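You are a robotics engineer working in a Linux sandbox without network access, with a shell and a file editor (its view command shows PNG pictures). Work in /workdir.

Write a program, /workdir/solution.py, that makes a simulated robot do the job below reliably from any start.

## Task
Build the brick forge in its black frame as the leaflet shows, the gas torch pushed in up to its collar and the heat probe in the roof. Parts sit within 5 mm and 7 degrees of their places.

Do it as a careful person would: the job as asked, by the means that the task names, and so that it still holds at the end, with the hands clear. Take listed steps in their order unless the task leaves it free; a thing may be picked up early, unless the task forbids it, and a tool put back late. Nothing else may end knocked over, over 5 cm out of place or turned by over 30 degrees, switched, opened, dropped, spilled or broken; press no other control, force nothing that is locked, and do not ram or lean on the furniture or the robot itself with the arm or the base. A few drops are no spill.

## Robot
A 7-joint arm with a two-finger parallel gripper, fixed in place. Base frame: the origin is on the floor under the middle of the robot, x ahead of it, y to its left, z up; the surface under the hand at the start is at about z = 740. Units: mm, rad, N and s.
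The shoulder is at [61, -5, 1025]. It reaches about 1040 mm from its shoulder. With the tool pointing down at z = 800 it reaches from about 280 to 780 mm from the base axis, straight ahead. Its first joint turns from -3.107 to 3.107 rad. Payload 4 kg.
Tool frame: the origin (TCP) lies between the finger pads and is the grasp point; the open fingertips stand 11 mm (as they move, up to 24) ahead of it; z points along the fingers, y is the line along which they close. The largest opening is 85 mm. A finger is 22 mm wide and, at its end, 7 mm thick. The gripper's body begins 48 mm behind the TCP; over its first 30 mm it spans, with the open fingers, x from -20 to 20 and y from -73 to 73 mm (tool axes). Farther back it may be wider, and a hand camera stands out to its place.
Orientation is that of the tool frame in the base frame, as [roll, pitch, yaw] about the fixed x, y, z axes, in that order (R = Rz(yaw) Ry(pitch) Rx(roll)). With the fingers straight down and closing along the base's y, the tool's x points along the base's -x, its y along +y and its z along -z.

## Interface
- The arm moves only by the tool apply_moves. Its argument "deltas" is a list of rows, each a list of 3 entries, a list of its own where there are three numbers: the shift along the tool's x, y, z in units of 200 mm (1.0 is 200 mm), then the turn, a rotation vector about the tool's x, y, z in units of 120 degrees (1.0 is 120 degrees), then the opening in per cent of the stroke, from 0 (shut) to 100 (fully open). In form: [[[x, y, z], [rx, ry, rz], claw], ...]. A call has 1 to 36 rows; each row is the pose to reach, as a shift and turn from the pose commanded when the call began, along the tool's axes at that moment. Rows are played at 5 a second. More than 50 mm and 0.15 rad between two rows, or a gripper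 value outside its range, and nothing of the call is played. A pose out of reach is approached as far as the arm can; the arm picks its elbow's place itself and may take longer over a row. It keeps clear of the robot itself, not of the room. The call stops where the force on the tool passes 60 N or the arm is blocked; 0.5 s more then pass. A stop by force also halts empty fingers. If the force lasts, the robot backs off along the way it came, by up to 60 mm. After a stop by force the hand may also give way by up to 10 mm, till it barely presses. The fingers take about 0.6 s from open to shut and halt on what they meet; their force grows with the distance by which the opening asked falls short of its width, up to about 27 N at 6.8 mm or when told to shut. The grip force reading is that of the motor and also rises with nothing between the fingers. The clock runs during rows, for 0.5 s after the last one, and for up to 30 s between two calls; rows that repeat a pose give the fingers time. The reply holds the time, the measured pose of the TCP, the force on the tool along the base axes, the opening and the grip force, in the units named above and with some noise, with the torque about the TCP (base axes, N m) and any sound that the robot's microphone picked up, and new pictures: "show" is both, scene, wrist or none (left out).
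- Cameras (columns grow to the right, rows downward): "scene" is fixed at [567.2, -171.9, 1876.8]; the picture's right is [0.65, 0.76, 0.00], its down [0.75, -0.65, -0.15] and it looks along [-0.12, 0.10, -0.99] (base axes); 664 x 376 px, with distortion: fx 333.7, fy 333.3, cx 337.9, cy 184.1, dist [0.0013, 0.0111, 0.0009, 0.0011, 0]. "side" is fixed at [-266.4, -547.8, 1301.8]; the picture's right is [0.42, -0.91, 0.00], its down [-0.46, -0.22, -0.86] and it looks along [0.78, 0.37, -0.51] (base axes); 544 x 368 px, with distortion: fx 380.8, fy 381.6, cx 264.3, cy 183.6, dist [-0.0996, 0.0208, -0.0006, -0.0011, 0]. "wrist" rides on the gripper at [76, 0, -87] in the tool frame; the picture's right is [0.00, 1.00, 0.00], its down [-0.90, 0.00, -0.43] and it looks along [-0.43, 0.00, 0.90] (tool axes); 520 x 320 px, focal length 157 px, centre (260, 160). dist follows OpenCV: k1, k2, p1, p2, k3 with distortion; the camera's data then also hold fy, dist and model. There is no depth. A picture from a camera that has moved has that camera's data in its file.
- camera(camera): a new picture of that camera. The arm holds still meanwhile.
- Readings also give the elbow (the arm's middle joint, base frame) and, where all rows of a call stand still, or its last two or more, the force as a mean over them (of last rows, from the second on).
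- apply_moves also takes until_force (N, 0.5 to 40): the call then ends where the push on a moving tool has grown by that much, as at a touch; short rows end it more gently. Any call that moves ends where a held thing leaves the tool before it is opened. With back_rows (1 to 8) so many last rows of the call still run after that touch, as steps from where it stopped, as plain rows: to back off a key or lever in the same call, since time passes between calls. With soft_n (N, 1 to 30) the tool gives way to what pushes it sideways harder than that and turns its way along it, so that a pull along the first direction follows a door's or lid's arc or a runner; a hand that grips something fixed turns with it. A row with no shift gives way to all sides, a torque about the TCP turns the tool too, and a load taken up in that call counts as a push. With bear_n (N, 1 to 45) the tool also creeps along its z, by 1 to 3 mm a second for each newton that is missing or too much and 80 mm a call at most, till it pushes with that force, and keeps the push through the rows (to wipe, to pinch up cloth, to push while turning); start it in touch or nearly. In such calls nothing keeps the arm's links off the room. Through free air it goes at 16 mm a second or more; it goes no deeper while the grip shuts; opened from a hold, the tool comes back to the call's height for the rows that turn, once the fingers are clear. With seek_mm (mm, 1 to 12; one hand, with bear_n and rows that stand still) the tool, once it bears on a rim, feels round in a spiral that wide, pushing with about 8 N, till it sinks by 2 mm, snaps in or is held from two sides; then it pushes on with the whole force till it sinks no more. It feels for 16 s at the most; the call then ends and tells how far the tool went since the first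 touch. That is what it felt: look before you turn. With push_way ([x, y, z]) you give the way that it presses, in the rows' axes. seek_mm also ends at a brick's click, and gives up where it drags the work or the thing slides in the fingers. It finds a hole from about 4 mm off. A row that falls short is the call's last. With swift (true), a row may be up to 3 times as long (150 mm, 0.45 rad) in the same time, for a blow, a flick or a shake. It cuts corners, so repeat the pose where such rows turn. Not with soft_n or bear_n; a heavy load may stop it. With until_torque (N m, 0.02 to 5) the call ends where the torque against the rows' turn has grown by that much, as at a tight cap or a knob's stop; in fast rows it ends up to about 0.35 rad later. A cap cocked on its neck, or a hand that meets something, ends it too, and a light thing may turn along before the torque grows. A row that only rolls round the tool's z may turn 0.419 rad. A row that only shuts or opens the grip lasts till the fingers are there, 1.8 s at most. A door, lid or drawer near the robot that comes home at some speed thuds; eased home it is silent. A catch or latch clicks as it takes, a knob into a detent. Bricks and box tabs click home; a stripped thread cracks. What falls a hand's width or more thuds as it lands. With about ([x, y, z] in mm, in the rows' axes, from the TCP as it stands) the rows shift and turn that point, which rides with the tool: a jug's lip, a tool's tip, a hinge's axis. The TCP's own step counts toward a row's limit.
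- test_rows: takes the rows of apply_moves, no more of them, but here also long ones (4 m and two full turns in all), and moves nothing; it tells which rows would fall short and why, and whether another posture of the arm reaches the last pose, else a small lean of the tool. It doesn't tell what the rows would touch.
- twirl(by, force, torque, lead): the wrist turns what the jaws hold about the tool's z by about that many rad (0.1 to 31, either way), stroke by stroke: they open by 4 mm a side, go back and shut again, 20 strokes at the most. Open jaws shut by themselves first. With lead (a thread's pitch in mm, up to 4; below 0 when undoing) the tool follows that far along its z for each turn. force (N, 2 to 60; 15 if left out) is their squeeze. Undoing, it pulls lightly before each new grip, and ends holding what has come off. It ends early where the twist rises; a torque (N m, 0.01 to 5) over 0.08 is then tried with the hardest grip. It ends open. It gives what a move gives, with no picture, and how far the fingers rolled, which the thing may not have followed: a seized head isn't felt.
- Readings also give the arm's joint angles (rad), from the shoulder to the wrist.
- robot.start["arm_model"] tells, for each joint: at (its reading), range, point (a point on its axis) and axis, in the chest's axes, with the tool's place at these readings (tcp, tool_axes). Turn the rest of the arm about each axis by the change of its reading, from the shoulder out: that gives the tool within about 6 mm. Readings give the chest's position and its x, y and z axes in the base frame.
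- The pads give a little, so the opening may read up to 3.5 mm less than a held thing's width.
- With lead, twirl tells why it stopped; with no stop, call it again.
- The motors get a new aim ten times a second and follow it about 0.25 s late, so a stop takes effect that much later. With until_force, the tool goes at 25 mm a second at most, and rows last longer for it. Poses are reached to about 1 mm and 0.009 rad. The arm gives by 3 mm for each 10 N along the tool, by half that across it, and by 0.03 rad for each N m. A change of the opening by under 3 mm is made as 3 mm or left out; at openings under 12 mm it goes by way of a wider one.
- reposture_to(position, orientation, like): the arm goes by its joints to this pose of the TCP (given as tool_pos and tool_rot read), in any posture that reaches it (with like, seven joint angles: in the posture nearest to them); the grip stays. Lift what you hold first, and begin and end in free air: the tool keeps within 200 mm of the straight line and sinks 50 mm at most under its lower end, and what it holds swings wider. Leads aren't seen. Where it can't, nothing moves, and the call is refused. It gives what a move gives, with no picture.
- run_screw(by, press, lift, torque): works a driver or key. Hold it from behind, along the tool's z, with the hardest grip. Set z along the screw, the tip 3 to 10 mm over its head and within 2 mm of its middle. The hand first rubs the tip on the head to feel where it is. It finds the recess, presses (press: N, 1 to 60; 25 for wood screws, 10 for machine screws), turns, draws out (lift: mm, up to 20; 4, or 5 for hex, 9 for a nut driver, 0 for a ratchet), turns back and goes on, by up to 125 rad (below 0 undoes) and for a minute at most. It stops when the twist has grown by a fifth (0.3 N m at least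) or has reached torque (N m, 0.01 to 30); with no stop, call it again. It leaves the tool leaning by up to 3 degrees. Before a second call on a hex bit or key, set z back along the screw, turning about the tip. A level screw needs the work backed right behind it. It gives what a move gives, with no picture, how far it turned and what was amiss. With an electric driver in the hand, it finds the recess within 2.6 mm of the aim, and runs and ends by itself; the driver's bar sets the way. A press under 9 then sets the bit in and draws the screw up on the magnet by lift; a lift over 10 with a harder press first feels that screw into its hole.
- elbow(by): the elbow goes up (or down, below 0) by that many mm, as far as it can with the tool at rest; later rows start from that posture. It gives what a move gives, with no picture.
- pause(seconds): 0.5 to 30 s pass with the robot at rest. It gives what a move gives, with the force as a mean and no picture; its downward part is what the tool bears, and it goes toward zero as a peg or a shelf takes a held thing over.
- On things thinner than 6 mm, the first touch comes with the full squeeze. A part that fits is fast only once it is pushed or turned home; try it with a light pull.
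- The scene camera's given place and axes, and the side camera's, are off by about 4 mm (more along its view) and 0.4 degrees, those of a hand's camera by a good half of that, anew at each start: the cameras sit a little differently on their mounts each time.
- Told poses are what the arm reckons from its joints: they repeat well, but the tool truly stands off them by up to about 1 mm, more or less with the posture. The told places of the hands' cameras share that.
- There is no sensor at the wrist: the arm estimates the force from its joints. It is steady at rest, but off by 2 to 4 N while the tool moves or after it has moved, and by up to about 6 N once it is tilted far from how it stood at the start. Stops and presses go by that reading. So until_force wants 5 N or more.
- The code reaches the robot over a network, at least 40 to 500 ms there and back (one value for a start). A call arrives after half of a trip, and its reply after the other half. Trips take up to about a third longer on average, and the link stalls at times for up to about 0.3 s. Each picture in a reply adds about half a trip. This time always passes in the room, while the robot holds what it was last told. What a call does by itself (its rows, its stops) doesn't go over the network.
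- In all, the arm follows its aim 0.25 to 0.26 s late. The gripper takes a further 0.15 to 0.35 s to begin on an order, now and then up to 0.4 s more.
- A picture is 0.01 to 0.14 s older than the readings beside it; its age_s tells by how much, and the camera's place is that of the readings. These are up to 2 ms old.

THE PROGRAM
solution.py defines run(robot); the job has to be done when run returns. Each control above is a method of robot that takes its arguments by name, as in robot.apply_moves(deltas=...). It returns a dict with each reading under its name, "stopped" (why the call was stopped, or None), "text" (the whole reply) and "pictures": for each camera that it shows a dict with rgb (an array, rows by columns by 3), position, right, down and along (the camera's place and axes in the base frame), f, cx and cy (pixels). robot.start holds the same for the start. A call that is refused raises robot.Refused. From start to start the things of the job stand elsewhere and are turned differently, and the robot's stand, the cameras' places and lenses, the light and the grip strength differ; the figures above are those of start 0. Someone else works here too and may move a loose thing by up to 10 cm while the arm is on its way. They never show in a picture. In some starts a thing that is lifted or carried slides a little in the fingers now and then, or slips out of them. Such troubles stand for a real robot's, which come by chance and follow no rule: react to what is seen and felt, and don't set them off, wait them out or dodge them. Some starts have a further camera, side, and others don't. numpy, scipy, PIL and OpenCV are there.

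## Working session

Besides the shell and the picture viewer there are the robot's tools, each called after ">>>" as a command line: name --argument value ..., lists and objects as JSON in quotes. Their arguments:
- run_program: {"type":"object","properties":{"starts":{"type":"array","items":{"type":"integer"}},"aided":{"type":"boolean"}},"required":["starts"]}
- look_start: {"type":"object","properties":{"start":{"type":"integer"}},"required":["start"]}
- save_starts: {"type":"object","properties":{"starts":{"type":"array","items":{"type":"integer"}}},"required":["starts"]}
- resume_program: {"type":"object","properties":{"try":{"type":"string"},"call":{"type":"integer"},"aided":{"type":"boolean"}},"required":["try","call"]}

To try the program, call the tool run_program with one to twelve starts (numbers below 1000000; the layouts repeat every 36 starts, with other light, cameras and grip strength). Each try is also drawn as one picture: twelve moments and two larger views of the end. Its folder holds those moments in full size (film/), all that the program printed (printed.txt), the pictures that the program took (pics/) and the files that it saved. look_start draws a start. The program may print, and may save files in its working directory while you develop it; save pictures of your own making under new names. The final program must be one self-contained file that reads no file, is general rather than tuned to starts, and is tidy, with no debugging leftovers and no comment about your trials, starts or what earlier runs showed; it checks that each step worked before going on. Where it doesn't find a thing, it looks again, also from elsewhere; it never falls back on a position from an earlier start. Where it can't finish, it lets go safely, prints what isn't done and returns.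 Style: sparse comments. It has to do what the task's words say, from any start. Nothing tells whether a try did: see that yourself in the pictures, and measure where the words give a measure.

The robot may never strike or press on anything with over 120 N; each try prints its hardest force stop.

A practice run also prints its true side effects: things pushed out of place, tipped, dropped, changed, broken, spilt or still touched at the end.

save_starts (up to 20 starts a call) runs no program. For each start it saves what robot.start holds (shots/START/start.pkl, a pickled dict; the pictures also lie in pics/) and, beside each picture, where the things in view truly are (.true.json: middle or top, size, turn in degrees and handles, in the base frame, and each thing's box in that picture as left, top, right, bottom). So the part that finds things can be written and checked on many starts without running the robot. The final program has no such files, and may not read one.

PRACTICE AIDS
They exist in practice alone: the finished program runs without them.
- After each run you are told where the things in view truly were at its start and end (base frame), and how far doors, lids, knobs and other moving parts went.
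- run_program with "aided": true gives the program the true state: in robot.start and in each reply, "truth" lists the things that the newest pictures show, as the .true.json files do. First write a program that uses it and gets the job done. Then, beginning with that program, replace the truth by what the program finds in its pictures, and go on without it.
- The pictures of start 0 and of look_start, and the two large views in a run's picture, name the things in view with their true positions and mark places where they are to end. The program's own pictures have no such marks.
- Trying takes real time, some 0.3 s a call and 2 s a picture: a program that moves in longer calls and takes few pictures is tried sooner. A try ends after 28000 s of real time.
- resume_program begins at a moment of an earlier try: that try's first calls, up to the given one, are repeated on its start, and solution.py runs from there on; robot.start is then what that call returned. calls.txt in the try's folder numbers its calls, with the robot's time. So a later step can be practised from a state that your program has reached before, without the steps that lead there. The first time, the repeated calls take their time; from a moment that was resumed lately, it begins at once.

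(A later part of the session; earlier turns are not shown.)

```bash
cd /workdir && cat src/f_arm.py src/b_models.py
```

```text
# ---------------------------------------------------------------- moving

class Arm:
    def __init__(self, robot):
        self.robot, self.state = robot, robot.start
        self.kin = Kinematics(robot.start)
        self.aim = self.T
        self.jaws = 85.0
        self.camera = Camera()
        self.lens = inv(self.T) @ View(robot.start["pictures"]["wrist"], self.camera).told

    @property
    def T(self):
        return pose(self.state["tool_pos"], Rotation.from_euler("xyz", self.state["tool_rot"]).as_matrix())

    @property
    def opening(self):
        return float(np.clip(self.state["opening"], 0, 85))

    def play(self, poses, jaws=None, **options):
        """Plays the poses as rows; tells whether the arm got to the last one."""
        self.jaws = self.jaws if jaws is None else float(np.clip(jaws, 0, 85))
        for i in range(0, len(poses), 36):
            steps = [inv(self.aim) @ T for T in poses[i:i + 36]]
            rows = [[(D[:3, 3] / 200).tolist(), (rotvec(D[:3, :3]) / np.radians(120)).tolist(), self.jaws / 0.85]
                    for D in steps]
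            self.state = self.robot.apply_moves(deltas=rows, **options)
            self.aim = poses[i:i + 36][-1]
            far, angle = apart(self.aim, self.T)
            if self.state["stopped"] or far > 10 or angle > 0.06:
                self.aim = self.T
                return False
        return True

    def cruise(self, poses, jaws=None):
        """Plays a long way in stretches, and raises the elbow again wherever it has swung out to the side."""
        for stretch in np.array_split(poses, -(-len(poses) // 12)):
            if not self.play(list(stretch), jaws):
                return False
            q, elbow = self.kin.joints(self.T), self.state["elbow"] - self.kin.shoulder
            if q is not None and abs(elbow @ heading(q[0] + np.pi / 2)) > 70:
                self.state = self.robot.elbow(by=max(0, self.kin.upper * np.cos(q[1]) - elbow[2]) + 15)
        return True

    def follow(self, poses, jaws=None, **options):
        return self.play(through(self.aim, poses), jaws, **options)

    def grip(self, jaws):
        self.play([self.aim], jaws)

    def aimed(self, eye, z, x):
        """The tool's pose with the axes z and x that puts the camera at eye."""
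        T = facing(eye, z, x)
        return shifted(T, -T[:3, :3] @ self.lens[:3, 3])

    def look(self):
        return View(self.robot.camera(camera="wrist")["pictures"]["wrist"], self.camera, self.T, self.opening)

    def reposture(self, T):
        angles = Rotation.from_matrix(T[:3, :3]).as_euler("xyz")
        self.state = self.robot.reposture_to(position=T[:3, 3].tolist(), orientation=angles.tolist(),
                                             like=self.kin.joints(T).tolist())
        self.aim = T if apart(T, self.T)[0] < 4 else self.T


# ---------------------------------------------------------------- shapes

class Shape:
    """A rigid shape made of boxes, or one turned about its x axis and given as (x, radius) pairs."""

    def __init__(self, name, boxes=None, profile=None, colour=None, marks=(), rests=(), outline_only=False):
        self.name, self.colour, self.marks, self.rests, self.outline_only = name, colour, marks, rests, outline_only
        self.profile = None if profile is None else np.array(profile, float)
        self.chamfer = 1.5 if rests else 0.0
        if profile is None:
            self.boxes = boxes
            self.edges = box_edges(boxes)
            return
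        spans = []
        for (a, ra), (b, rb) in zip(profile, profile[1:]):
            cuts = np.linspace(0, 1, 2 + int(abs(rb - ra) // 4))
            for f, g in zip(cuts, cuts[1:]) if b > a else ():
                r = max(ra + f * (rb - ra), ra + g * (rb - ra))
                spans.append((a + f * (b - a), a + g * (b - a), -r, r, -r, r))
        square = Boxes.spans(spans)
        slim = Boxes(square.c, square.h * [1, 0.97, 0.5])
        self.boxes = Boxes.join(slim.at(pose(R=rot(EX * k * np.pi / 4))) for k in range(4))

    def inside(self, P):
        x, r = self.profile.T
        return np.hypot(P[..., 1], P[..., 2]) < np.interp(P[..., 0], x + 1e-6 * np.arange(len(x)), r, 0, 0) - 0.25

    def hides(self, eye, P):
        if self.profile is None:
            return self.boxes.grown(-0.15).hide(eye, P)
        steps = np.r_[0.7:10:0.7, 10:90:2.0]
        return self.inside(P[:, None] + unit(eye - P)[:, None] * steps[:, None]).any(1)

    def contour(self, eye, up):
        """The edge points that an eye, given in the shape's axes, sees; their directions and outward normals."""
        if self.profile is None:
            P, D, N1, N2 = self.edges
            a, b = ((unit(eye - P) * N).sum(1) for N in (N1, N2))
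            keep = (np.maximum(a, b) > 0.05) & ((a * b < 0) | (not self.outline_only))
            # A chamfer shows its outer rim in the outline, and its shaded rim between two faces.
            share = np.where(a * b < 0, np.abs(a) > np.abs(b), 0.5 + (N1 - N2) @ up / 2).clip(0, 1)[:, None]
            cut, N = self.chamfer * (share * N1 + (1 - share) * N2), N1 + N2
        else:
            P, D, N = self.round_contour(eye)
            keep, cut = np.ones(len(P), bool), 0
        keep[keep] = ~self.hides(eye, P[keep])
        P, D, N = (P - cut)[keep], D[keep], N[keep]
        across = unit(np.cross(D, eye - P))
        N = across * np.sign((across * N).sum(1, keepdims=True))
        if self.outline_only:
            keep = ~self.boxes.hide(eye, eye + 3 * (P + 2.0 * N - eye))
            P, D, N = P[keep], D[keep], N[keep]
        return P, D, N

    def round_contour(self, eye):
        rows = []
        off, bearing = max(np.hypot(eye[1], eye[2]), 1e-6), np.arctan2(eye[2], eye[1])
        for (a, ra), (b, rb) in zip(self.profile, self.profile[1:]):
            if b - a >= 4:
                slope, n = (rb - ra) / (b - a), int((b - a) // 3)
                for x in a + (np.arange(n) + 0.5) * (b - a) / n:
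                    r = ra + slope * (x - a)
                    c = (r + slope * (eye[0] - x)) / off
                    for phi in (bearing + np.arccos(c), bearing - np.arccos(c)) if abs(c) < 1 else ():
                        out = np.array([0, np.cos(phi), np.sin(phi)])
                        rows.append([EX * x + r * out, unit(EX + slope * out), out - slope * EX])
        for before, (x, r), after in zip(self.profile, self.profile[1:], self.profile[2:]):
            u, v = unit((x, r) - before), unit(after - (x, r))
            if u[0] * v[1] - u[1] * v[0] < -0.3:
                for phi in np.linspace(0, 2 * np.pi, max(8, int(2 * r)), endpoint=False):
                    out = np.array([0, np.cos(phi), np.sin(phi)])
                    p, n1, n2 = EX * x + r * out, u[0] * out - u[1] * EX, v[0] * out - v[1] * EX
                    if np.dot(eye - p, n1) * np.dot(eye - p, n2) < 0:
                        rows.append([p, np.cross(EX, out), n1 + n2])
        return np.array(rows).reshape(-1, 3, 3).transpose(1, 0, 2)


def brick(name, size, colour):
    half = np.array(size) / 2
    turns = [rot(w * np.pi / 2) for w in (0 * EX, EX, EY, 2 * EX, -EX, -EY)]
    return Shape(name, Boxes([0, 0, 0], half), colour=colour, rests=[pose(EZ * (np.abs(R[2]) @ half), R) for R in turns])


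def mirrored(rows):
    return [r for x0, x1, y0, y1, z0, z1 in rows for r in ((x0, x1, y0, y1, z0, z1), (x0, x1, -y1, -y0, z0, z1))]


def fingertip(opening):
    """How far the fingertips stand ahead of the TCP."""
    return np.sqrt(57.3 ** 2 - (opening / 2 - 5.5) ** 2) - 32.9


@functools.lru_cache(maxsize=None)
def hand(opening, camera=True):
    """The gripper, its camera and the wrist in the tool frame."""
    h, tip = opening / 2, fingertip(opening)
    root, joint = np.array([0, 13.2, -77.5]), np.array([0, h + 7.5, tip - 44.5])
    crank = np.array([0, 30.6, -83.5]) + rot(EX * (0.7 - np.arcsin((h - 5.5) / 57.3))) @ [0, 31.5, -3.75]
    heel = joint + [0, 18, -6.5]
    links = [(root, joint, 19.5, 6), (crank, heel, 13.5, 5.5), (heel, joint + [0, 0, 8], 13.5, 5.5),
             (crank, np.array([0, 30.6, -83.5]), 12, 7)]
    side = Boxes.join([Boxes((a + b) / 2, [wide, thick, np.linalg.norm(b - a) / 2 + 0.7 * thick],
                             facing(a, b - a, EX)[:3, :3]) for a, b, wide, thick in links]
                      + [Boxes.spans([(-11, 11, h, h + 7.5, tip - 20, tip), (-11, 11, h, h + 9, tip - 38, tip - 20)])])
    body = [(-37, 37, -20, 20, -90, -65.5), (-35, 35, -40, 40, -105, -72)]
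    if camera:
        body += [(-38, 38, -44, 44, -150, -88), (36, 98, -23, 23, -125, -76), (-47, 47, -47, 47, -330, -145),
                 (30, 85, -48, 48, -205, -145)]
    return Boxes.join([side, side.at(pose(R=rot(EZ * np.pi))), Boxes.spans(body)])


class Thing:
    def __init__(self, shape, T):
        self.shape, self.T, self.name = shape, T, shape.name
        self.hole = np.zeros(2)

    @property
    def boxes(self):
        return self.shape.boxes.at(self.T)

    @property
    def at(self):
        return self.T[:3, 3]


# The frame's axes: x toward its back, y away from the torch rest, origin on the table under the chamber's middle.
FLOOR, LEDGE, RIM, POST = 14.0, 19.5, 27.0, 110.0
FRAME = Shape("frame", Boxes.spans(mirrored([
    (-117, 80, 61.5, 64.5, 0, RIM), (-77, 77, 28.3, 62, 0, LEDGE), (-115, -79, 16.5, 19.5, 0, 23.5),
    (63.5, 80, 61.5, 64.5, 0, POST), (77, 80, 49, 64.5, 0, POST),
    (-80, -63.5, 61.5, 64.5, 0, POST), (-80, -77, 49, 64.5, 0, POST)]) + [
    (-117, 80, -64.5, 64.5, 0, FLOOR), (77, 80, -64.5, 64.5, 0, 50), (-80, -77, -64.5, 64.5, 0, 23.5),
    (-117, -114, -64.5, 64.5, 0, RIM), (-20, 20, -185, 90, 0, 4.5), (-18, 18, -152, -144, 0, 47),
    (-18, -11.3, -152, -144, 0, 63), (11.3, 18, -152, -144, 0, 63)]), colour="iron", outline_only=True)
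HOLDER = Shape("probe stand", Boxes.spans([(-18, 18, -18, 18, 0, 70), (-12, 12, -40, 40, 0, 3)]), colour="wood")
CRADLE = Shape("torch stand", Boxes.spans(mirrored([
    (-17, 17, 36, 44, 0, 25), (-17, -12, 36, 44, 0, 44), (12, 17, 36, 44, 0, 44)]) + [(-17, 17, -44, 44, 0, 6)]),
    colour="wood")
LEAFLET = Shape("leaflet", Boxes([0, 0, 151], [1, 210, 151]).at(pose(R=rot(EY * 0.506))), outline_only=True)

HEARTH = brick("hearth slab", (152, 55, 22), "slate")
WALL = brick("wall brick", (152, 32, 76), "sand")
BACK = brick("back brick", (32, 54, 59.5), "sand")
ROOF = brick("roof brick", (48, 121, 32), "sand")
CROWN = brick("drilled roof brick", (52, 121, 52), "pink")
DOOR = brick("door brick", (32, 40, 82), "red")
# Both point along +x. Marks: a colour, where along the axis and how far beside it, and its weight.
TORCH = Shape("gas torch", profile=[
    (-90, 0), (-90, 5), (-68.5, 5), (-68.5, 20.5), (-63, 20.5), (-45, 10.5), (54, 10.5), (54, 17), (60, 17),
    (60, 12.5), (89, 12.5), (90, 11.5), (90, 0)], marks=[
    ("steel", (66, 75, 84), 0, 0.45), ("iron", range(-64, 50, 8), 0, 0.4), ("brass", (-85, -78), 0, 0.25),
    ("iron", range(-35, 50, 12), 22, -0.2)], rests=[pose(EZ * 18.7, rot(EY * 0.029))])
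PROBE = Shape("heat probe", profile=[
    (-44.5, 0), (-44.5, 12), (-42, 14), (-26.5, 14), (-26.5, 9), (-19.5, 9), (-19.5, 5), (38.5, 5), (44.5, 1),
    (44.5, 0)], marks=[("yellow", (-39, -31), 0, 0.5), ("steel", range(-12, 40, 7), 0, 0.5)],
    rests=[pose(EZ * 10.4, rot(EY * 0.135))])
PARTS = {WALL: 2, CROWN: 1, ROOF: 2, HEARTH: 1, DOOR: 2, BACK: 1, PROBE: 1, TORCH: 1}
```

```bash
cd /workdir && cat src/e_detect.py
```

```text
# ---------------------------------------------------------------- finding things

CELL = 3.0
CUBE = np.array(list(itertools.product((-1, 0, 1), repeat=3)))


def grid(T, half):
    x, y = np.meshgrid(*(np.arange(-int(h / CELL), int(h / CELL) + 1) * CELL for h in half), indexing="ij")
    return apply(T, np.dstack([x, y, 0 * x]))


def face_points(half):
    """Points spread over the faces of a box, their normals, and the share of its surface that each stands for."""
    rows = []
    for k, sign in itertools.product(range(3), (-1, 1)):
        counts = [1 if j == k else 3 + int(h / 30) for j, h in enumerate(half)]
        for p in itertools.product(*((2 * np.arange(n) + 1.0) / n - 1 for n in counts)):
            normal = np.eye(3)[k] * sign
            rows.append([*(p + normal) * half, *normal, 1 / half[k] / np.prod(counts)])
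    rows = np.array(rows)
    return rows[:, :3], rows[:, 3:6], rows[:, 6] / rows[:, 6].sum()


def find_table(views):
    """The table top's pose, x away from the robot, and its half sizes."""
    P = grid(flat(300, 0, 0), (900, 1200))[::2, ::2]
    votes = sum(ok * (v - 0.3) for v, ok in (view.sample(view.like("table"), P) for view in views))
    mask = cv2.morphologyEx(np.uint8(votes > 0.2), cv2.MORPH_OPEN, np.ones((3, 3)))
    count, labels, stats, _ = cv2.connectedComponentsWithStats(mask)
    if count < 2:
        raise Trouble("no table in sight")
    area = stats[1:, cv2.CC_STAT_AREA]
    top = P[np.isin(labels, 1 + np.nonzero(area > 0.1 * area.max())[0])]
    centre, size, angle = cv2.minAreaRect(np.float32(top[:, :2]))
    yaw = np.radians(angle) + (size[0] > size[1]) * np.pi / 2
    return flat(*centre, yaw + np.pi * (np.dot(heading(yaw)[:2], centre) < 0)), np.sort(size) / 2


class Finder:
    """Finds things on a patch of the table in several views, leaving out what known things explain."""

    def __init__(self, views, T, half, known):
        self.views, self.T, self.P = views, T, grid(T, half)
        self.known, self.masks, self.pixels = [], [v.open for v in views], {}
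        self.taken = np.pad(np.zeros(np.array(self.P.shape[:2]) - 8, bool), 4, constant_values=True)
        for thing in known:
            self.add(thing)

    def add(self, thing):
        self.known.append(thing)
        for k, view in enumerate(self.views):
            rest = view.uncovered(thing.boxes.grown(1.5), self.masks[k])
            if thing.shape.colour:
                unlike = cv2.dilate(view.like(thing.shape.colour), np.ones((2, 2))) < 0.15
                rest |= self.masks[k] & unlike
            self.masks[k] = rest
        near = np.linalg.norm(self.P[..., :2] - thing.at[:2], axis=2) < 260
        self.taken[near] |= thing.boxes.distance(self.P[near] + 3 * EZ) == 0
        return thing

    def layer(self, k, image, z):
        if (k, z) not in self.pixels:
            uv, within = self.views[k].project(self.P + z * EZ)
            self.pixels[k, z] = np.float32(np.where(within[..., None], uv, -9))
        uv = self.pixels[k, z]
        return cv2.remap(image, uv, None, cv2.INTER_LINEAR), cv2.remap(self.masks[k], uv, None, cv2.INTER_NEAREST) > 0

    def columns(self, colour, top, levels=(), lit=True):
        """From 0 to 1, where the views agree on the colour at the top height and at all lower levels."""
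        total = weight = 0
        for k, view in enumerate(self.views):
            value, counts = self.layer(k, view.like(colour, lit), top)
            for z in levels:
                lower, ok = self.layer(k, np.maximum(view.like(colour), 0.6 - view.like("table")), z)
                value = np.where(ok, np.minimum(value, lower), value)
            w = counts * (1.6 - value)
            total, weight = total + w * value, weight + w
        return np.float32(total / (weight + 0.1))

    def match(self, image, boxes, turns=(0, np.pi), count=1, rim=0.8):
        """The best places for the boxes' footprint on the image, as (score, pose)."""
        reach = np.linalg.norm(boxes.corners()[..., :2], axis=2).max() + 9
        K = grid(np.eye(4), (reach, reach))
        d = boxes.grown(-1.5).distance(K + 2 * EZ).reshape(K.shape[:2])
        inside, ring = np.clip(1 - d / 3, 0, 1), (d > 3) & (d < 10)
        kernel = np.float32(inside / inside.sum() - rim * ring / ring.sum())
        best, angle = np.full(image.shape, -1, np.float32), np.zeros(image.shape)
        for yaw in np.arange(*turns, min(0.13, 5.5 / reach)):
            M = cv2.getRotationMatrix2D((len(K) // 2,) * 2, np.degrees(yaw), 1)
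            score = cv2.filter2D(image, -1, cv2.warpAffine(kernel, M, kernel.shape), borderType=cv2.BORDER_CONSTANT)
            angle[score > best] = yaw
            best = np.maximum(best, score)
        found = []
        for _ in range(count):
            i = np.unravel_index(best.argmax(), best.shape)
            found.append((best[i], pose(self.P[i], self.T[:3, :3] @ rot(EZ * angle[i]))))
            best[np.linalg.norm(self.P - self.P[i], axis=2) < 0.6 * reach] = -1
        return found

    def settle(self, thing, tie=STANDING, reaches=(3, 2, 1.5)):
        fit([thing], [tie], self.views, self.known, reaches)
        return support(thing, self.views, self.known)

    def fixture(self, shape, footprint, top, levels=(), turns=(0, np.pi), colour=None):
        image = self.columns(colour or shape.colour, top, levels, lit=False) * ~self.taken
        score, T = self.match(image, footprint, turns)[0]
        if score < 0.15:
            return None
        thing = Thing(shape, T)
        self.settle(thing, spread(np.array([4, 4, 0.02]), np.array([1e-4, 1e-4, 0.05])))
        return self.add(thing)

    def candidates(self, shape, rest, count):
        height = 2 * rest[2, 3]
        image = self.columns(shape.colour, height - 1, (2, height / 2)) * ~self.taken
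        found = [(score, Thing(shape, T @ rest)) for score, T in self.match(image, shape.boxes.at(rest), count=count)]
        found = [(score, self.settle(thing), thing) for score, thing in found if score > 0.3]
        return [(score + 0.5 * edges, edges, thing) for score, edges, thing in found]

    def missing(self, shape):
        return PARTS[shape] - sum(t.shape is shape for t in self.known)

    def bricks(self, shape, attitudes=3, sure=0.0):
        """The missing bricks that rest on the table, upright or, with more attitudes, on any face."""
        options, found = [], []
        for rest in shape.rests[:attitudes]:
            if sum(score > 1.0 for score, _, _ in options) < self.missing(shape):
                options += self.candidates(shape, rest, self.missing(shape) + 1)
        for score, edges, thing in sorted(options, key=lambda o: -o[0]):
            if score > 0.78 and edges > sure and self.missing(shape) and self.room_for(thing):
                found.append(self.add(thing))
        return found

    def anywhere(self, shape):
        if shape.profile is None:
            return self.tumbled(shape) or self.bricks(shape)
        return self.turned_part(shape)

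    def evidence(self, colour):
        """For each view and pixel: how well a side fits there, how well a top does, and how far known things are."""
        solid, images = Boxes.join(t.boxes for t in self.known), []
        for view, mask in zip(self.views, self.masks):
            like, lit = view.like(colour), view.like(colour, True)
            side, top = np.where(mask, [1.6 * like - 1, 0.7 * lit + 1.1 * like - 1], [like - 1, 0.5 * lit + 0.6 * like - 1])
            images.append(np.dstack([side, top, view.depths(solid)]))
        return images

    def weigh(self, images, P):
        """For each view the evidence for a side and a top at the points, and the way to the camera."""
        for view, image in zip(self.views, images):
            values, ok = view.sample(image, P)
            ray = view.T[:3, 3] - P
            far = np.linalg.norm(ray, axis=-1)
            ok &= far < values[..., 2] + 1
            yield values[..., 0] * ok, values[..., 1] * ok, ray / far[..., None]

    def tumbled(self, shape):
        """A brick in any attitude: random steps fit its faces to its colour, from where the views agree on that."""
        images, rng, half = self.evidence(shape.colour), np.random.default_rng(0), shape.boxes.h[0]
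        lattice = self.P[::3, ::3, None] + np.arange(5, 190, 3 * CELL)[:, None] * EZ
        agreed = ndimage.gaussian_filter(sum(np.maximum(side, top) for side, top, _ in self.weigh(images, lattice)), 1.2)
        centres = []
        for _ in range(3):
            peak = lattice.reshape(-1, 3)[agreed.argmax()]
            agreed[np.linalg.norm(lattice - peak, axis=-1) < 60] = -np.inf
            centres += [peak] * 16
        Q, N, area = face_points(half)
        c, R = np.array(centres), Rotation.from_quat(rng.normal(size=(len(centres), 4))).as_matrix()
        for size in np.geomspace(1, 0.05, 40):
            d = rng.normal(size=(16, len(c), 6)) * size * (np.arange(16) > 0)[:, None, None]
            turns = Rotation.from_rotvec((d[..., 3:] * 0.006 * (half + 25)).reshape(-1, 3)).as_matrix()
            c, R = c + 13 * d[..., :3], R @ turns.reshape(16, -1, 3, 3)
            P, normals = c[..., None, :] + Q @ R.swapaxes(2, 3), N @ R.swapaxes(2, 3)
            up = np.clip((normals[..., 2] - 0.5) / 0.3, 0, 1)
            scores = sum((side + up * (top - side)) * np.maximum((normals * ray).sum(-1), 0)
                         for side, top, ray in self.weigh(images, P))
            scores = (scores - np.maximum(TABLE - P[..., 2], 0)) @ area
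            chains = np.argsort(-scores.max(0))[:int(10 + 50 * size)]
            c, R = (x[scores.argmax(0)[chains], chains] for x in (c, R))
        return self.best_of([Thing(shape, pose(*start)) for start in zip(c, R)])

    def best_of(self, things):
        """Fits each of the guesses to the edges, and gives the best if it is good enough."""
        tries = [(self.settle(t, FREE, (4, 3, 2, 1.5, 1.5)) + 0.3 * agreement(t, self.views, self.known), t) for t in things]
        score, thing = max((t for t in tries if self.room_for(t[1])), key=lambda t: t[0], default=(0, None))
        return [self.add(thing)] if score > 0.92 else []

    def room_for(self, thing):
        return thing.boxes.gap(Boxes.join(t.boxes for t in self.known)) > -5

    def marks(self, shape, centres, ways):
        """How well the colours along a turned shape match the views, for each of its centres and ways."""
        total = 0
        for colour, xs, side, weight in shape.marks:
            P = centres[:, None] + ways[:, None] * np.array(xs)[:, None]
            if side:
                beside = side * unit(np.cross(EZ, ways))[:, None]
                P = np.concatenate([P + beside, P - beside], 1)
            seen = [v.sample(v.like(colour), P, mask) for v, mask in zip(self.views, self.masks)]
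            value, count = sum((v * ok).sum(1) for v, ok in seen), sum(ok.sum(1) for _, ok in seen)
            total = total + weight * (value + 0.2 * len(xs)) / (count + 0.5 * len(xs))
        return total

    def turned_part(self, shape):
        """The torch or the probe, in any attitude: first its bright end, then the way it points."""
        colour, xs = shape.marks[0][:2]
        disc = Boxes([0, 0, 0], [11, 11, 9])
        inner = cv2.erode(np.ones(self.taken.shape, np.uint8), np.ones((21, 21)), borderValue=0)
        ends = [(score, T[:3, 3] + z * EZ) for z in (13, 20, 28, 36, 45, 56, 70, 85, 108, 140, 162)
                for score, T in self.match(self.columns(colour, z, lit=False) * inner, disc, (0, 0.1), 4, 1.6)]
        ways = np.array([heading(a) * np.cos(b) + EZ * np.sin(b) for a in np.arange(0, 6.28, 0.07)
                         for b in (*np.arange(-0.6, 0.61, 0.1), -1.0, -1.5)])
        x, r = shape.profile.T
        tries = []
        for _, p in sorted(ends, key=lambda e: -e[0])[:16]:
            centres = p - ways * np.mean(xs)
            above = (centres[:, 2:] + ways[:, 2:] * x - np.sqrt(1 - ways[:, 2:] ** 2) * r).min(1) > TABLE - 7
            if above.any():
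                scores = self.marks(shape, centres[above], ways[above])
                way = ways[above][scores.argmax()]
                T = facing(p - way * np.mean(xs), np.cross(way, np.cross(EZ, way)), way)
                tries.append((scores.max(), Thing(shape, T)))
        tries = [(score + self.settle(thing, spread(5.0, 0.1)), thing)
                 for score, thing in sorted(tries, key=lambda t: -t[0])[:3] if score > 0.45]
        score, thing = max(tries, key=lambda t: t[0], default=(0, None))
        return [self.add(thing)] if score > 1.15 else []

    def cradle(self, torch):
        """The torch's stand; a torch that lies level and high beside the frame hides it."""
        if torch and abs(torch.at[2] - TABLE - 36) < 7 and abs(torch.T[2, 0]) < 0.1:
            thing = Thing(CRADLE, flat(*apply(torch.T, 2 * EX)[:2], azimuth(torch.T[:3, 0]) + np.pi / 2))
            if self.room_for(thing):
                return self.add(thing)
        return self.fixture(CRADLE, CRADLE.boxes, 8)

    def leftovers(self):
        """Whatever else lies on the table, as rough boxes."""
        total = weight = 0
        for k, view in enumerate(self.views):
            for z in (2, 13):
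                value, ok = self.layer(k, view.like("table"), z)
                total, weight = total + value * ok, weight + ok
        mask = np.uint8((total < 0.12 * weight) & (weight >= 3) & ~self.taken)
        count, labels = cv2.connectedComponents(cv2.morphologyEx(mask, cv2.MORPH_OPEN, np.ones((8, 8))))
        found = []
        for k in range(1, count):
            centre, size, angle = cv2.minAreaRect(np.float32(self.P[labels == k][:, :2]))
            white = self.columns("steel", 13, lit=False)[labels == k].mean() > 0.4
            height = 70 if white else 36
            shape = Shape("clutter", Boxes([0, 0, height / 2], [size[0] / 2 + 2, size[1] / 2 + 2, height / 2]))
            found.append(Thing(shape, flat(*centre, np.radians(angle))))
        return found


def hole_signs(thing, axis, radius, views, scene):
    """How unlike their surroundings the middles of the two faces across the axis look, times a weight; that weight."""
    others = Boxes.join(t.boxes for t in scene if t is not thing)
    circle = np.roll([(0, np.cos(a), np.sin(a)) for a in np.arange(12) * np.pi / 6], axis, 1)
    total = np.zeros(2)
    for view in views:
        eye = apply(inv(thing.T), view.T[:3, 3])
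        face = np.eye(3)[axis] * np.sign(eye) * thing.shape.boxes.h[0]
        weight = unit(eye - face)[axis] * np.sign(eye[axis]) - 0.1
        P = apply(thing.T, face + np.concatenate([circle * r for r in (0.3 * radius, 0.6 * radius, radius + 9)]))
        tone, ok = view.sample(view.tone, P)
        if weight > 0 and ok.all() and not others.hide(view.T[:3, 3], P).any():
            total += weight * np.array([np.abs(tone[:24] - np.median(tone[24:], 0))[:, :2].sum(1).mean(), 1])
    return total


def note_holes(thing, views, scene):
    """Gathers the signs of a wall's hole, and rolls the square roof brick so that its z axis follows its hole."""
    if thing.shape is WALL:
        thing.hole = thing.hole + hole_signs(thing, 1, 13.5, views, scene)
    elif thing.shape is CROWN:
        x, z = (hole_signs(thing, axis, 6, views, scene) for axis in (0, 2))
        if (x[0] - 0.1 * x[1]) - (z[0] - 0.1 * z[1]) > 0.02:
            thing.T = thing.T @ pose(R=rot(EY * np.pi / 2))


def stays(thing, views, scene):
    """Whether the views show the thing where it was."""
    twin, others = Thing(thing.shape, thing.T), [t for t in scene if t is not thing]
    fit([twin], [spread(1.0, 0.01)], views, others, (2, 1.5))
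    return support(twin, views, others) + 0.3 * agreement(twin, views, others) > 0.88


def agreement(thing, views, scene):
    """The share of the thing's inside in sight that has its colours."""
    if thing.shape.profile is None:
        marks = [(thing.shape.colour, CUBE * (thing.shape.boxes.h[0] - 4))]
    else:
        marks = [(colour, np.outer(xs, EX)) for colour, xs, side, _ in thing.shape.marks if not side]
    others = Boxes.join(t.boxes for t in scene if t is not thing)
    good = total = 0
    for view, (colour, P) in itertools.product(views, marks):
        P = apply(thing.T, P)
        value, ok = view.sample(np.maximum(view.like(colour), 0.6 - view.like("table")), P)
        ok &= ~others.hide(view.T[:3, 3], P)
        good, total = good + value[ok].sum(), total + ok.sum()
    return good / (total + 0.5)


def strange_spots(view, about, world):
    """Where the view shows, near the point, something on the table that no known thing explains."""
    P = grid(flat(*about[:2], 0), (135, 135))
    mask = view.uncovered(Boxes.join(t.boxes for t in world.things).grown(6), view.open)
    value, ok = view.sample(view.like("table"), P, mask)
    ok &= (np.abs(apply(inv(world.table), P)[..., :2]) < world.half - 20).all(2)
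    odd = cv2.morphologyEx(np.uint8(ok & (value < 0.1)), cv2.MORPH_OPEN, np.ones((4, 4)))
    count, labels, stats, _ = cv2.connectedComponentsWithStats(odd)
    return [P[labels == k].mean(0) for k in range(1, count) if stats[k, cv2.CC_STAT_AREA] > 50]
```

```bash
cd /workdir && cat src/c_vision.py src/d_kin.py && cat tools/dev.py tools/lg.py tools/show.sh build.sh
```

```text
# ---------------------------------------------------------------- pictures

# Colours in full light and in shade against the table's: log brightness, log red/blue, log green.
PALETTE = {
    "table": ((0.12, 0.0, 0.0), (-0.6, -0.02, 0.0), 0.05),
    "sand": ((0.5, 0.42, 0.04), (-0.55, 0.28, 0.012), 0.04),
    "pink": ((0.45, 0.51, -0.014), (-0.5, 0.36, -0.028), 0.04),
    "red": ((0.1, 0.86, -0.03), (-0.65, 0.52, -0.045), 0.08),
    "slate": ((0.03, 0.21, 0.0), (-0.65, 0.17, -0.01), 0.035),
    "iron": ((-0.3, 0.27, -0.015), (-1.1, 0.2, -0.01), 0.06),
    "wood": ((0.15, 0.72, 0.04), (-0.6, 0.52, 0.01), 0.06),
    "steel": ((0.9, 0.23, 0.0), (0.17, 0.22, 0.0), 0.05),
    "brass": ((0.1, 0.8, 0.09), (-0.35, 0.55, 0.05), 0.11),
    "yellow": ((0.25, 1.15, 0.3), (-0.5, 0.7, 0.17), 0.16)}


class Camera:
    """What the pictures of one camera share: the correction of its place, in its own axes, and the table's colour."""

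    def __init__(self):
        self.mount, self.table = np.zeros(6), np.zeros(3)

    def learn_table(self, views, P):
        """The table is the bluest thing about the points P."""
        tones = np.concatenate([t[ok] for t, ok in (v.sample(v.tone, P) for v in views)])
        self.table = np.median(tones[tones[:, 1] <= np.percentile(tones[:, 1], 12)], 0)
        for _ in range(3):
            self.table = np.median(tones[np.linalg.norm((tones - self.table) * [0.25, 1, 1], axis=1) < 0.12], 0)


class View:
    def __init__(self, picture, camera, tool=None, opening=85.0):
        self.rgb = picture["rgb"].astype(np.float32)
        self.told = pose(picture["position"], np.column_stack([picture[k] for k in ("right", "down", "along")]))
        self.focal = np.array([picture["f"], picture.get("fy") or picture["f"]])
        self.centre = np.array([picture["cx"], picture["cy"]]) - 0.5
        self.dist = picture.get("dist")
        self.camera, self.tool, self.maps = camera, tool, {}
        self.blind = Boxes([], []) if tool is None else hand(round(opening), False).grown(1.0).at(tool)
        log = np.log(cv2.GaussianBlur(self.rgb, (0, 0), 0.6) + 2)
        self.tone = np.dstack([log.mean(2), log[..., 0] - log[..., 2], log[..., 1] - (log[..., 0] + log[..., 2]) / 2])
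        self.open = self.uncovered(self.blind, np.ones(self.rgb.shape[:2], np.uint8))

    @property
    def T(self):
        return self.told @ pose(self.camera.mount[:3], rot(self.camera.mount[3:]))

    def uncovered(self, boxes, mask):
        mask = mask.copy()
        for corners in boxes.corners():
            if (apply(inv(self.T), corners)[:, 2] > 0).any():
                uv = np.clip(self.project(corners)[0], -5000, 5000)
                cv2.fillConvexPoly(mask, cv2.convexHull(np.int32(uv + 0.5)), 0)
        return mask

    def depths(self, boxes):
        """For each pixel the distance to the nearest of the boxes."""
        depth, eye = np.full(self.open.shape, 1e4, np.float32), self.T[:3, 3]
        for k in range(len(boxes.c)):
            v, u = np.nonzero(self.uncovered(boxes.pick([k]), self.open) < self.open)
            rays = unit(np.column_stack([(np.column_stack([u, v]) - self.centre) / self.focal, np.ones(len(u))]))
            depth[v, u] = np.minimum(depth[v, u], boxes.pick([k]).entry(eye, apply(self.T, rays)))
        return depth

    def like(self, colour, lit=False):
        """For each pixel, from 0 to 1, how well it matches the colour; with lit, as on a face turned up."""
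        if (colour, lit) not in self.maps:
            light, shade, tolerance = PALETTE[colour]
            scale = np.float32([0.09, tolerance, 0.3 * tolerance + 0.002])
            d = (self.tone - np.float32(self.camera.table + light)) / scale
            way = np.float32(np.subtract(shade, light)) / scale
            d -= np.clip(d @ way / (way @ way), 0, 0.2 if lit else 1)[..., None] * way
            self.maps[colour, lit] = 1 / (1 + ((d * d).sum(2) / 6) ** 3)
        return self.maps[colour, lit]

    def project(self, P):
        """Pixels of the points, and which of them fall in the picture."""
        c = apply(inv(self.T), P)
        xy = c[..., :2] / np.maximum(c[..., 2:], 1.0)
        r2 = (xy ** 2).sum(-1, keepdims=True)
        if self.dist is not None:
            k1, k2, p1, p2, k3 = self.dist
            x, y = xy[..., :1], xy[..., 1:]
            xy = xy * (1 + r2 * (k1 + r2 * (k2 + r2 * k3))) + np.concatenate(
                [2 * p1 * x * y + p2 * (r2 + 2 * x * x), p1 * (r2 + 2 * y * y) + 2 * p2 * x * y], -1)
        uv = xy * self.focal + self.centre
        within = (uv > 2).all(-1) & (uv < np.array(self.rgb.shape[1::-1]) - 3).all(-1)
        return uv, within & (c[..., 2] > 20) & (r2[..., 0] < 4)

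    def sample(self, image, P, mask=None):
        """The image's values where the points fall, and which of them the hand or the mask leaves in sight."""
        uv, within = self.project(P)
        u, v = np.moveaxis(np.where(within[..., None], uv + 0.5, 0).astype(int), -1, 0)
        return image[v, u], within & ((self.open if mask is None else mask)[v, u] > 0)

    def seen(self, thing, others):
        """The thing's edge points in sight, with their directions and outward normals, in the base frame."""
        eye = self.T[:3, 3]
        P, D, N = thing.shape.contour(apply(inv(thing.T), eye), thing.T[2, :3])
        P, D, N = apply(thing.T, P), D @ thing.T[:3, :3].T, N @ thing.T[:3, :3].T
        keep = self.project(P)[1]
        keep[keep] = ~self.blind.hide(eye, P[keep])
        keep[keep] = ~others.hide(eye, P[keep])
        return P[keep], D[keep], N[keep]

    def edges_near(self, P, D, N, reach):
        """For each point the picture's best edge within reach pixels: offset, contrast and pixel normal."""
        uv = self.project(P)[0]
        along = unit(self.project(P + D)[0] - uv)
        across = along[:, ::-1] * [1, -1]
        across *= np.sign(((self.project(P + 0.5 * N)[0] - uv) * across).sum(1, keepdims=True))
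        s = np.arange(-reach - 1, reach + 1.01, 0.5)
        line = 0
        for a in (-1.2, 0, 1.2):
            q = (uv[:, None] + across[:, None] * s[:, None] + a * along[:, None]).astype(np.float32)
            line = line + cv2.remap(self.rgb, q[..., 0], q[..., 1], cv2.INTER_CUBIC, borderMode=cv2.BORDER_REPLICATE)
        step, level = line[:, 2:] - line[:, :-2], line.mean((1, 2))[:, None] + 30
        grey = step.mean(2, keepdims=True)
        g = np.sqrt(grey[..., 0] ** 2 + 3 * ((step - grey) ** 2).sum(2)) / level
        s = s[1:-1]
        peak = np.pad((g[:, 1:-1] >= g[:, :-2]) & (g[:, 1:-1] > g[:, 2:]), ((0, 0), (1, 1)))
        j = np.clip((peak * np.sqrt(g) * np.exp(-0.6 * (s / reach) ** 2)).argmax(1), 1, len(s) - 2)
        i = np.arange(len(j))
        a, b, c = g[i, j - 1], g[i, j], g[i, j + 1]
        offset = s[j] + 0.5 * np.clip((a - c) / (2 * (a - 2 * b + c) - 1e-9), -1, 1)
        return offset, b * peak[i, j], across

    def misfit(self, thing, others, about, reach):
        """The edge points' offsets in pixels, their weights, and how they change with the thing and the camera."""
        P, D, N = self.seen(thing, others)
        if len(P) < 4:
            return np.zeros((0, 12)), np.zeros(0), np.zeros(0)
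        offset, contrast, across = self.edges_near(P, D, N, reach)
        uv = self.project(P)[0]
        g = np.column_stack([((self.project(P + 0.1 * e)[0] - uv) * across).sum(1) * 10 for e in np.eye(3)])
        eye, R = self.T[:3, 3], self.T[:3, :3]
        J = np.hstack([g, np.cross(P - about, g), -g @ R, -np.cross(P - eye, g) @ R])
        return J, np.clip(contrast / 0.08 - 0.25, 0, 1) / (1 + (offset / (0.3 * reach)) ** 2), offset


def spread(shift, turn, axes=np.eye(3)):
    """The stiffness that ties a fit to its first guess, from the spreads expected along and about the axes."""
    K = np.zeros((6, 6))
    K[:3, :3] = axes @ np.diag(np.broadcast_to(shift, 3) ** -2.0) @ axes.T
    K[3:, 3:] = axes @ np.diag(np.broadcast_to(turn, 3) ** -2.0) @ axes.T
    return K


STANDING = spread(np.array([30, 30, 0.02]), np.array([1e-4, 1e-4, 0.5]))
FREE = spread(15.0, 0.2)
MOUNT = spread(2.5, 0.005)


def fit(groups, ties, views, scene=(), reaches=(5, 3, 2, 1.5, 1.5), calibrate=False):
    """Moves things or rigid lists of them, and with calibrate the camera, till their edges lie on those seen."""
    groups = [g if isinstance(g, list) else [g] for g in groups]
    everything = list(dict.fromkeys(itertools.chain(scene, *groups)))
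    first = [g[0].T for g in groups]
    mount, n = views[0].camera.mount, 6 * len(groups)
    for reach in reaches:
        H, b = np.zeros((n + 6, n + 6)), np.zeros(n + 6)
        for k, group in enumerate(groups):
            own = slice(6 * k, 6 * k + 6)
            index = np.r_[own, n:n + 6]
            for thing in group:
                others = Boxes.join(o.boxes for o in everything if o is not thing).grown(-0.3)
                for view in views:
                    J, w, offset = view.misfit(thing, others, group[0].at, reach)
                    H[np.ix_(index, index)] += (J.T * w) @ J
                    b[index] += (J.T * w) @ offset
            H[own, own] += ties[k]
            b[own] -= ties[k] @ np.r_[group[0].at - first[k][:3, 3], rotvec(group[0].T[:3, :3] @ first[k][:3, :3].T)]
        if calibrate:
            H[n:, n:] += MOUNT
            b[n:] -= MOUNT @ mount
            x = np.linalg.solve(H, b)
            mount += x[n:]
        else:
            x = np.linalg.solve(H[:n, :n], b[:n])
        for group, d in zip(groups, x.reshape(-1, 6)):
            about = group[0].at
            for thing in group:
                thing.T = shifted(turned(thing.T, d[3:], about), d[:3])


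def support(thing, views, scene=(), within=1.0):
    """The share of the thing's edge points that lie on an edge in the pictures."""
    others = Boxes.join(o.boxes for o in scene if o is not thing).grown(-0.3)
    good = total = 0
    for view in views:
        P, D, N = view.seen(thing, others)
        if len(P):
            offset, contrast, _ = view.edges_near(P, D, N, 2.5)
            good += ((np.abs(offset) < within) & (contrast > 0.035)).sum()
            total += len(P)
    return good / (total + 5)


# ---------------------------------------------------------------- the arm's reach

class Kinematics:
    """The arm with its elbow up, in the upright plane through shoulder and wrist."""

    def __init__(self, start):
        model = start["arm_model"]
        points = np.array(model["point"]) + start["chest position"]
        self.shoulder = np.r_[points[0, :2], points[1, 2]]
        self.upper = np.linalg.norm(points[3] - points[1])
        self.fore = np.linalg.norm(points[5] - points[3])
        self.tool = np.linalg.norm(np.array(model["tcp"]) - model["point"][5])
        self.limits = np.array(model["range"])

    def joints(self, T):
        z = T[:3, 2]
        w = T[:3, 3] - self.tool * z - self.shoulder
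        far = np.linalg.norm(w)
        c = (far ** 2 - self.upper ** 2 - self.fore ** 2) / (2 * self.upper * self.fore)
        if abs(c) > 1 or np.hypot(w[0], w[1]) < 150:
            return None
        q1, q4 = azimuth(w), np.arccos(c)
        q2 = np.arccos(w[2] / far) - np.arctan2(self.fore * np.sin(q4), self.upper + self.fore * c)
        left, fore = heading(q1 + np.pi / 2), np.sin(q2 + q4) * heading(q1) + np.cos(q2 + q4) * EZ
        hinge = unit(np.cross(fore, z))
        q5 = np.arctan2(-np.dot(np.cross(left, hinge), fore), np.dot(left, hinge))
        x = np.cross(z, hinge)
        q7 = np.arctan2(-np.dot(np.cross(x, T[:3, 0]), z), np.dot(x, T[:3, 0]))
        return np.array([q1, q2, 0, q4, q5, np.arccos(np.clip(np.dot(fore, z), -1, 1)), q7])

    def pose(self, q):
        out, left = heading(q[0]), heading(q[0] + np.pi / 2)
        upper, fore = (np.sin(a) * out + np.cos(a) * EZ for a in (q[1], q[1] + q[3]))
        hinge = rot(-fore * q[4]) @ left
        z = rot(hinge * q[5]) @ fore
        x = rot(-z * q[6]) @ np.cross(z, hinge)
        return facing(self.shoulder + self.upper * upper + self.fore * fore + self.tool * z, z, x)

    def ease(self, T):
        """How far, in rad, the pose keeps from joint limits and from stretched postures; below 0 it is out of reach."""
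        q = self.joints(T)
        if q is None:
            return -1.0
        return min((q - self.limits[:, 0]).min() - 0.1, (self.limits[:, 1] - q).min() - 0.1,
                   q[3] - 0.25, q[5] - 0.2, 2.2 - abs(q[4]))

    def within(self, T):
        """The pose, drawn toward the shoulder as far as the arm's length demands."""
        w = T[:3, 3] - self.tool * T[:3, 2] - self.shoulder
        allowed = np.sqrt(max(((self.upper + self.fore) * 0.989) ** 2 - w[2] ** 2, 0))
        return shifted(T, -heading(azimuth(w)) * max(0, np.hypot(w[0], w[1]) - allowed))

    def sweep(self, A, B):
        """Rows from A to B along which the joints turn evenly."""
        qa, qb = self.joints(A), self.joints(B)
        if qa is None or qb is None or (apart(A, B)[0] < 90 and apart(A, B)[1] < 0.4):
            return between(A, B)
        shares = np.linspace(0, 1, 41)
        fine = [self.pose(qa + (qb - qa) * f) for f in shares]
        s = np.cumsum([0] + [max(np.divide(apart(a, b), (44, 0.13))) for a, b in zip(fine, fine[1:])])
        n = int(np.ceil(s[-1]))
        return [self.pose(qa + (qb - qa) * f) for f in np.interp(np.arange(1, n + 1) / n * s[-1], s, shares)]


# ---- dev logging
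import pickle, time, traceback
ELBOW=False; _LOG=[]; _LINES=[]; _t0=time.time(); _job=[None]; _truth=[None]
def _say(*a):
    _LINES.append(' '.join(str(x) for x in a))
    open('dev.txt','w').write('\n'.join(_LINES)+'\n')
def _r(v,n=1): return str(np.round(np.asarray(v,float),n).tolist()).replace(' ','')
def _wrap(cls,name,after=None,before=None):
    f=getattr(cls,name)
    def g(self,*a,**k):
        c=before(self,*a,**k) if before else None
        r=f(self,*a,**k)
        if after: after(self,r,c,*a,**k)
        return r
    setattr(cls,name,g)
def _look(self):
    r=self.robot.camera(camera='wrist'); p=r['pictures']['wrist']; _truth[0]=r.get('truth')
    v=View(p,self.camera,self.T,self.opening); v.index=len(_LOG)
    _LOG.append(dict(p,tool=self.T,opening=self.opening,truth=r.get('truth'),notes=[]))
    return v
Arm.look=_look
def _note(view,tag):
    j=_job[0]; w=j.world
    _LOG[view.index]['notes'].append(dict(tag=tag,mount=j.arm.camera.mount.copy(),table=j.arm.camera.table.copy(),things=[(t.name,t.T.copy(),t.shape.boxes.h[0]) for t in w.things],held=j.held and w.things.index(j.held),G=j.G,width=j.width,board=(w.table,w.half)))
def _vs(thing):
    tr=_truth[0]
    if isinstance(tr,dict): tr=tr.get('things')
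    if not tr: return ''
    c=[t for t in tr if thing.name in t['name']]
    if not c: return ''
    t=min(c,key=lambda t:np.linalg.norm(thing.at-t['centre']))
    return 'vs truth '+_r(thing.at-t['centre'])+f" tilt {t.get('tilt')}"
def _play(self,r,c,poses,jaws=None,**o):
    s=self.state; D=inv(poses[-1])@self.T
    q=self.kin.joints(self.T); dq=0 if q is None else np.abs(q-s['joint angles']).max()
    lat=0 if q is None else (s['elbow']-self.kin.shoulder)@heading(q[0]+np.pi/2)
    if ELBOW and len(poses)>3: _say(f"   t{s['time_s']:.0f} rows {len(poses)} lat {lat:.0f} dq {dq:.2f} off {_r(self.T[:3,3]-poses[-1][:3,3])}")
    if s['stopped'] or not r or abs(np.array(s['ft_force'])).max()>6: _say(f"   t{s['time_s']:.0f} play {len(poses)} jaws {self.jaws:.0f}/{s['opening']:.1f} {list(o.values()) or ''} off {_r(self.T[:3,3]-poses[-1][:3,3])} {_r(1000*rotvec(D[:3,:3]),0)} F {_r(s['ft_force'],0)}",(s['stopped'] or '')[:60],[l for l in s['text'].split('\n') if 'sound' in l.lower() or 'heard' in l.lower()] or '')
_wrap(Arm,'play',_play)
def _held(self,r,c,view):
    D=inv(c)@self.G; _note(view,'held'); t=self.held
    _say(f'  #{view.index} held {t.name} shift {_r(D[:3,3])} turn {_r(1000*rotvec(D[:3,:3]),0)} support {support(t,[view],self.world.things):.2f}',_vs(t),'in frame',_r(apply(inv(self.world.frame.T),t.at)))
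_wrap(Job,'see_held',_held,lambda self,view:(_note(view,'pre-held'),self.G.copy())[1])
_wrap(Job,'see_forge',lambda self,r,c,view:(_note(view,'forge'),_say(f'  #{view.index} forge {_r((inv(c)@self.world.frame.T)[:3,3],2)} {1000*rotvec((inv(c)@self.world.frame.T)[:3,:3])[2]:.1f}')),lambda self,view:self.world.frame.T.copy())
_wrap(Job,'confirm',lambda self,r,c,t,view:(_note(view,'confirm'),_say(f'  #{view.index} confirm {t.name} {_r(t.at)} moved {_r(t.at-c[:3,3])} support {support(t,[view],self.world.things):.2f} colour {agreement(t,[view],self.world.things):.2f}',_vs(t))),lambda self,t,view:(_note(view,'pre-confirm'),t.T.copy())[1])
def _stays(thing,views,scene,f=stays):
    r=f(thing,views,scene)
    if not r: _say('  NOT STAYING',thing.name,_r(thing.at,0),f'{support(thing,views,scene):.2f} {agreement(thing,views,scene):.2f}')
    return r
stays=_stays
_wrap(Finder,'anywhere',lambda self,r,c,shape:_say('  ANYWHERE',shape.name,*[(_r(t.at,0),_r(t.T[2,:3],2),round(support(t,self.views,self.known),2),_vs(t)) for t in r]))
_wrap(Job,'check_placed',lambda self,r,c,views:([_note(v,'placed') for v in views],_say('PLACED',*[f'{support(t,views,self.world.things):.2f}' for t in self.world.placed.values()])))
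def _stock(self,r,c,views):
    for v in views: _note(v,'stock')
    _say('STOCK',r,len(self.world.loose),[t.name[:5] for t in self.world.fixed],'holes',*[_r([t.hole[0]/max(t.hole[1],.01),t.hole[1]],2) for t in self.world.loose if t.shape is WALL],'crown',*[_r([hole_signs(t,a,6,views,self.world.things) for a in (0,2)],2) for t in self.world.loose if t.shape is CROWN])
_wrap(Job,'take_stock',_stock)
_wrap(Job,'measure_frame',lambda self,r,c,views:([_note(v,'frame') for v in r],_say('FRAME',_r(self.world.frame.at),_r(np.degrees(azimuth(self.world.frame.T[:3,0])),2),'moved',_r(self.world.frame.at-c),'mount',_r(self.arm.camera.mount*[1,1,1,1000,1000,1000]))),lambda self,views:self.world.frame.at.copy())
_wrap(Job,'carry_out',None,lambda self,m:_say(f"MOVE {m[0].name} -> {m[2].name if m[2] else 'aside'} cost {m[1].cost:.1f} width {m[1].width} open {m[1].opening} G {_r(m[1].G[:3,3],0)} z {_r(m[1].T[:3,2],2)} real {time.time()-_t0:.0f}"))
def _err(self,r,c,world,thing):
    if np.abs(r).max()>40: return
    if _job[0].held is None: _note(type('V',(),dict(index=len(_LOG)-1)),'accept')
    _say(f'  #{len(_LOG)-1} ERROR {self.name} mean {_r(r.mean(0))} max {_r(np.abs(r).max(0))}',_vs(thing))
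_wrap(Step,'error',_err)
_init=Trouble.__init__
def _tr(self,*a): _say('TROUBLE',*a); Exception.__init__(self,*a)
Trouble.__init__=_tr
def _setup(self,r,c,robot):
    _job[0]=self; f=robot.elbow
    def elbow(by):
        a=self.arm.T; r=f(by=by); self.arm.state=r; q=self.kin.joints(self.arm.T)
        if ELBOW: _say(f"   t{r['time_s']:.0f} ELBOW by {by:.0f} lat {(r['elbow']-self.kin.shoulder)@heading(q[0]+np.pi/2):.0f} moved {_r(self.arm.T[:3,3]-a[:3,3])}",r['stopped'] or '',r['text'][:100].replace('\n',' '))
        return r
    robot.elbow=elbow
_wrap(Job,'__init__',_setup)
_run=run
def run(robot):
    try: _run(robot)
    except Exception: _say(traceback.format_exc()); raise
    finally:
        _say(f'END real {time.time()-_t0:.0f}')
        pickle.dump(_LOG,open('log.pkl','wb'))
        w=_job[0].world
        if w is not None: pickle.dump(w.frame.T,open('frame.pkl','wb'))
from sv import *
ALL={s.name:s for s in (FRAME,HOLDER,CRADLE,LEAFLET,HEARTH,WALL,BACK,ROOF,CROWN,DOOR,TORCH,PROBE)}
def rundir(r): return sorted(glob.glob(f'/workdir/runs/{r}*'))[-1] if not str(r).startswith('/') else r
def load(r): return pickle.load(open(rundir(r)+'/log.pkl','rb'))
def state(L,i,tag=-1):
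    p=L[i]; notes=p['notes']
    k=i
    while not notes and k>0: k-=1; notes=L[k]['notes']
    n=notes[tag] if isinstance(tag,int) else [x for x in notes if x['tag']==tag][-1]
    cam=Camera(); cam.mount[:]=n['mount']; cam.table=n['table']
    v=View(p,cam,p['tool'],p['opening'])
    things=[Thing(ALL.get(a) or Shape('clutter',Boxes([0,0,h[2]],h)),T.copy()) for a,T,h in n['things']]
    return v,things,n
def sheet(r,idx,z=1.5,cols=2,out='/tmp/s.png',over=True,box=None):
    L=load(r); ims=[]
    for i in idx:
        tag=-1
        if isinstance(i,tuple): i,tag=i
        v,things,n=state(L,i,tag)
        im=overlay(v,[t for t in things if t.name!='clutter'] if over else [],z); im=np.uint8(255*(im/255)**0.8)
        if box: im=im[int(box[1]*z):int(box[3]*z),int(box[0]*z):int(box[2]*z)].copy()
        cv2.putText(im,f'{i} {n["tag"]}',(4,16),0,0.55,(0,255,0),1); ims.append(im)
    while len(ims)%cols: ims.append(0*ims[0])
    save(out,np.vstack([np.hstack(ims[k:k+cols]) for k in range(0,len(ims),cols)]))
if __name__=='__main__':
    sheet(sys.argv[1],eval(sys.argv[2]),*map(eval,sys.argv[3:]))
#!/bin/sh
d=$(ls -d /workdir/runs/$1* | tail -1)
cut -c1-190 $d/dev.txt | sed 's/support/s/; s/vs truth/tr/; s/ in frame / f/; s/\.0\([],]\)/\1/g'
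#!/bin/sh
cd /workdir
if [ "$1" = final ]; then cat src/[a-y]_*.py > solution.py; else cat src/[a-y]_*.py tools/dev.py > solution.py; fi
python3 -c "import solution"
```

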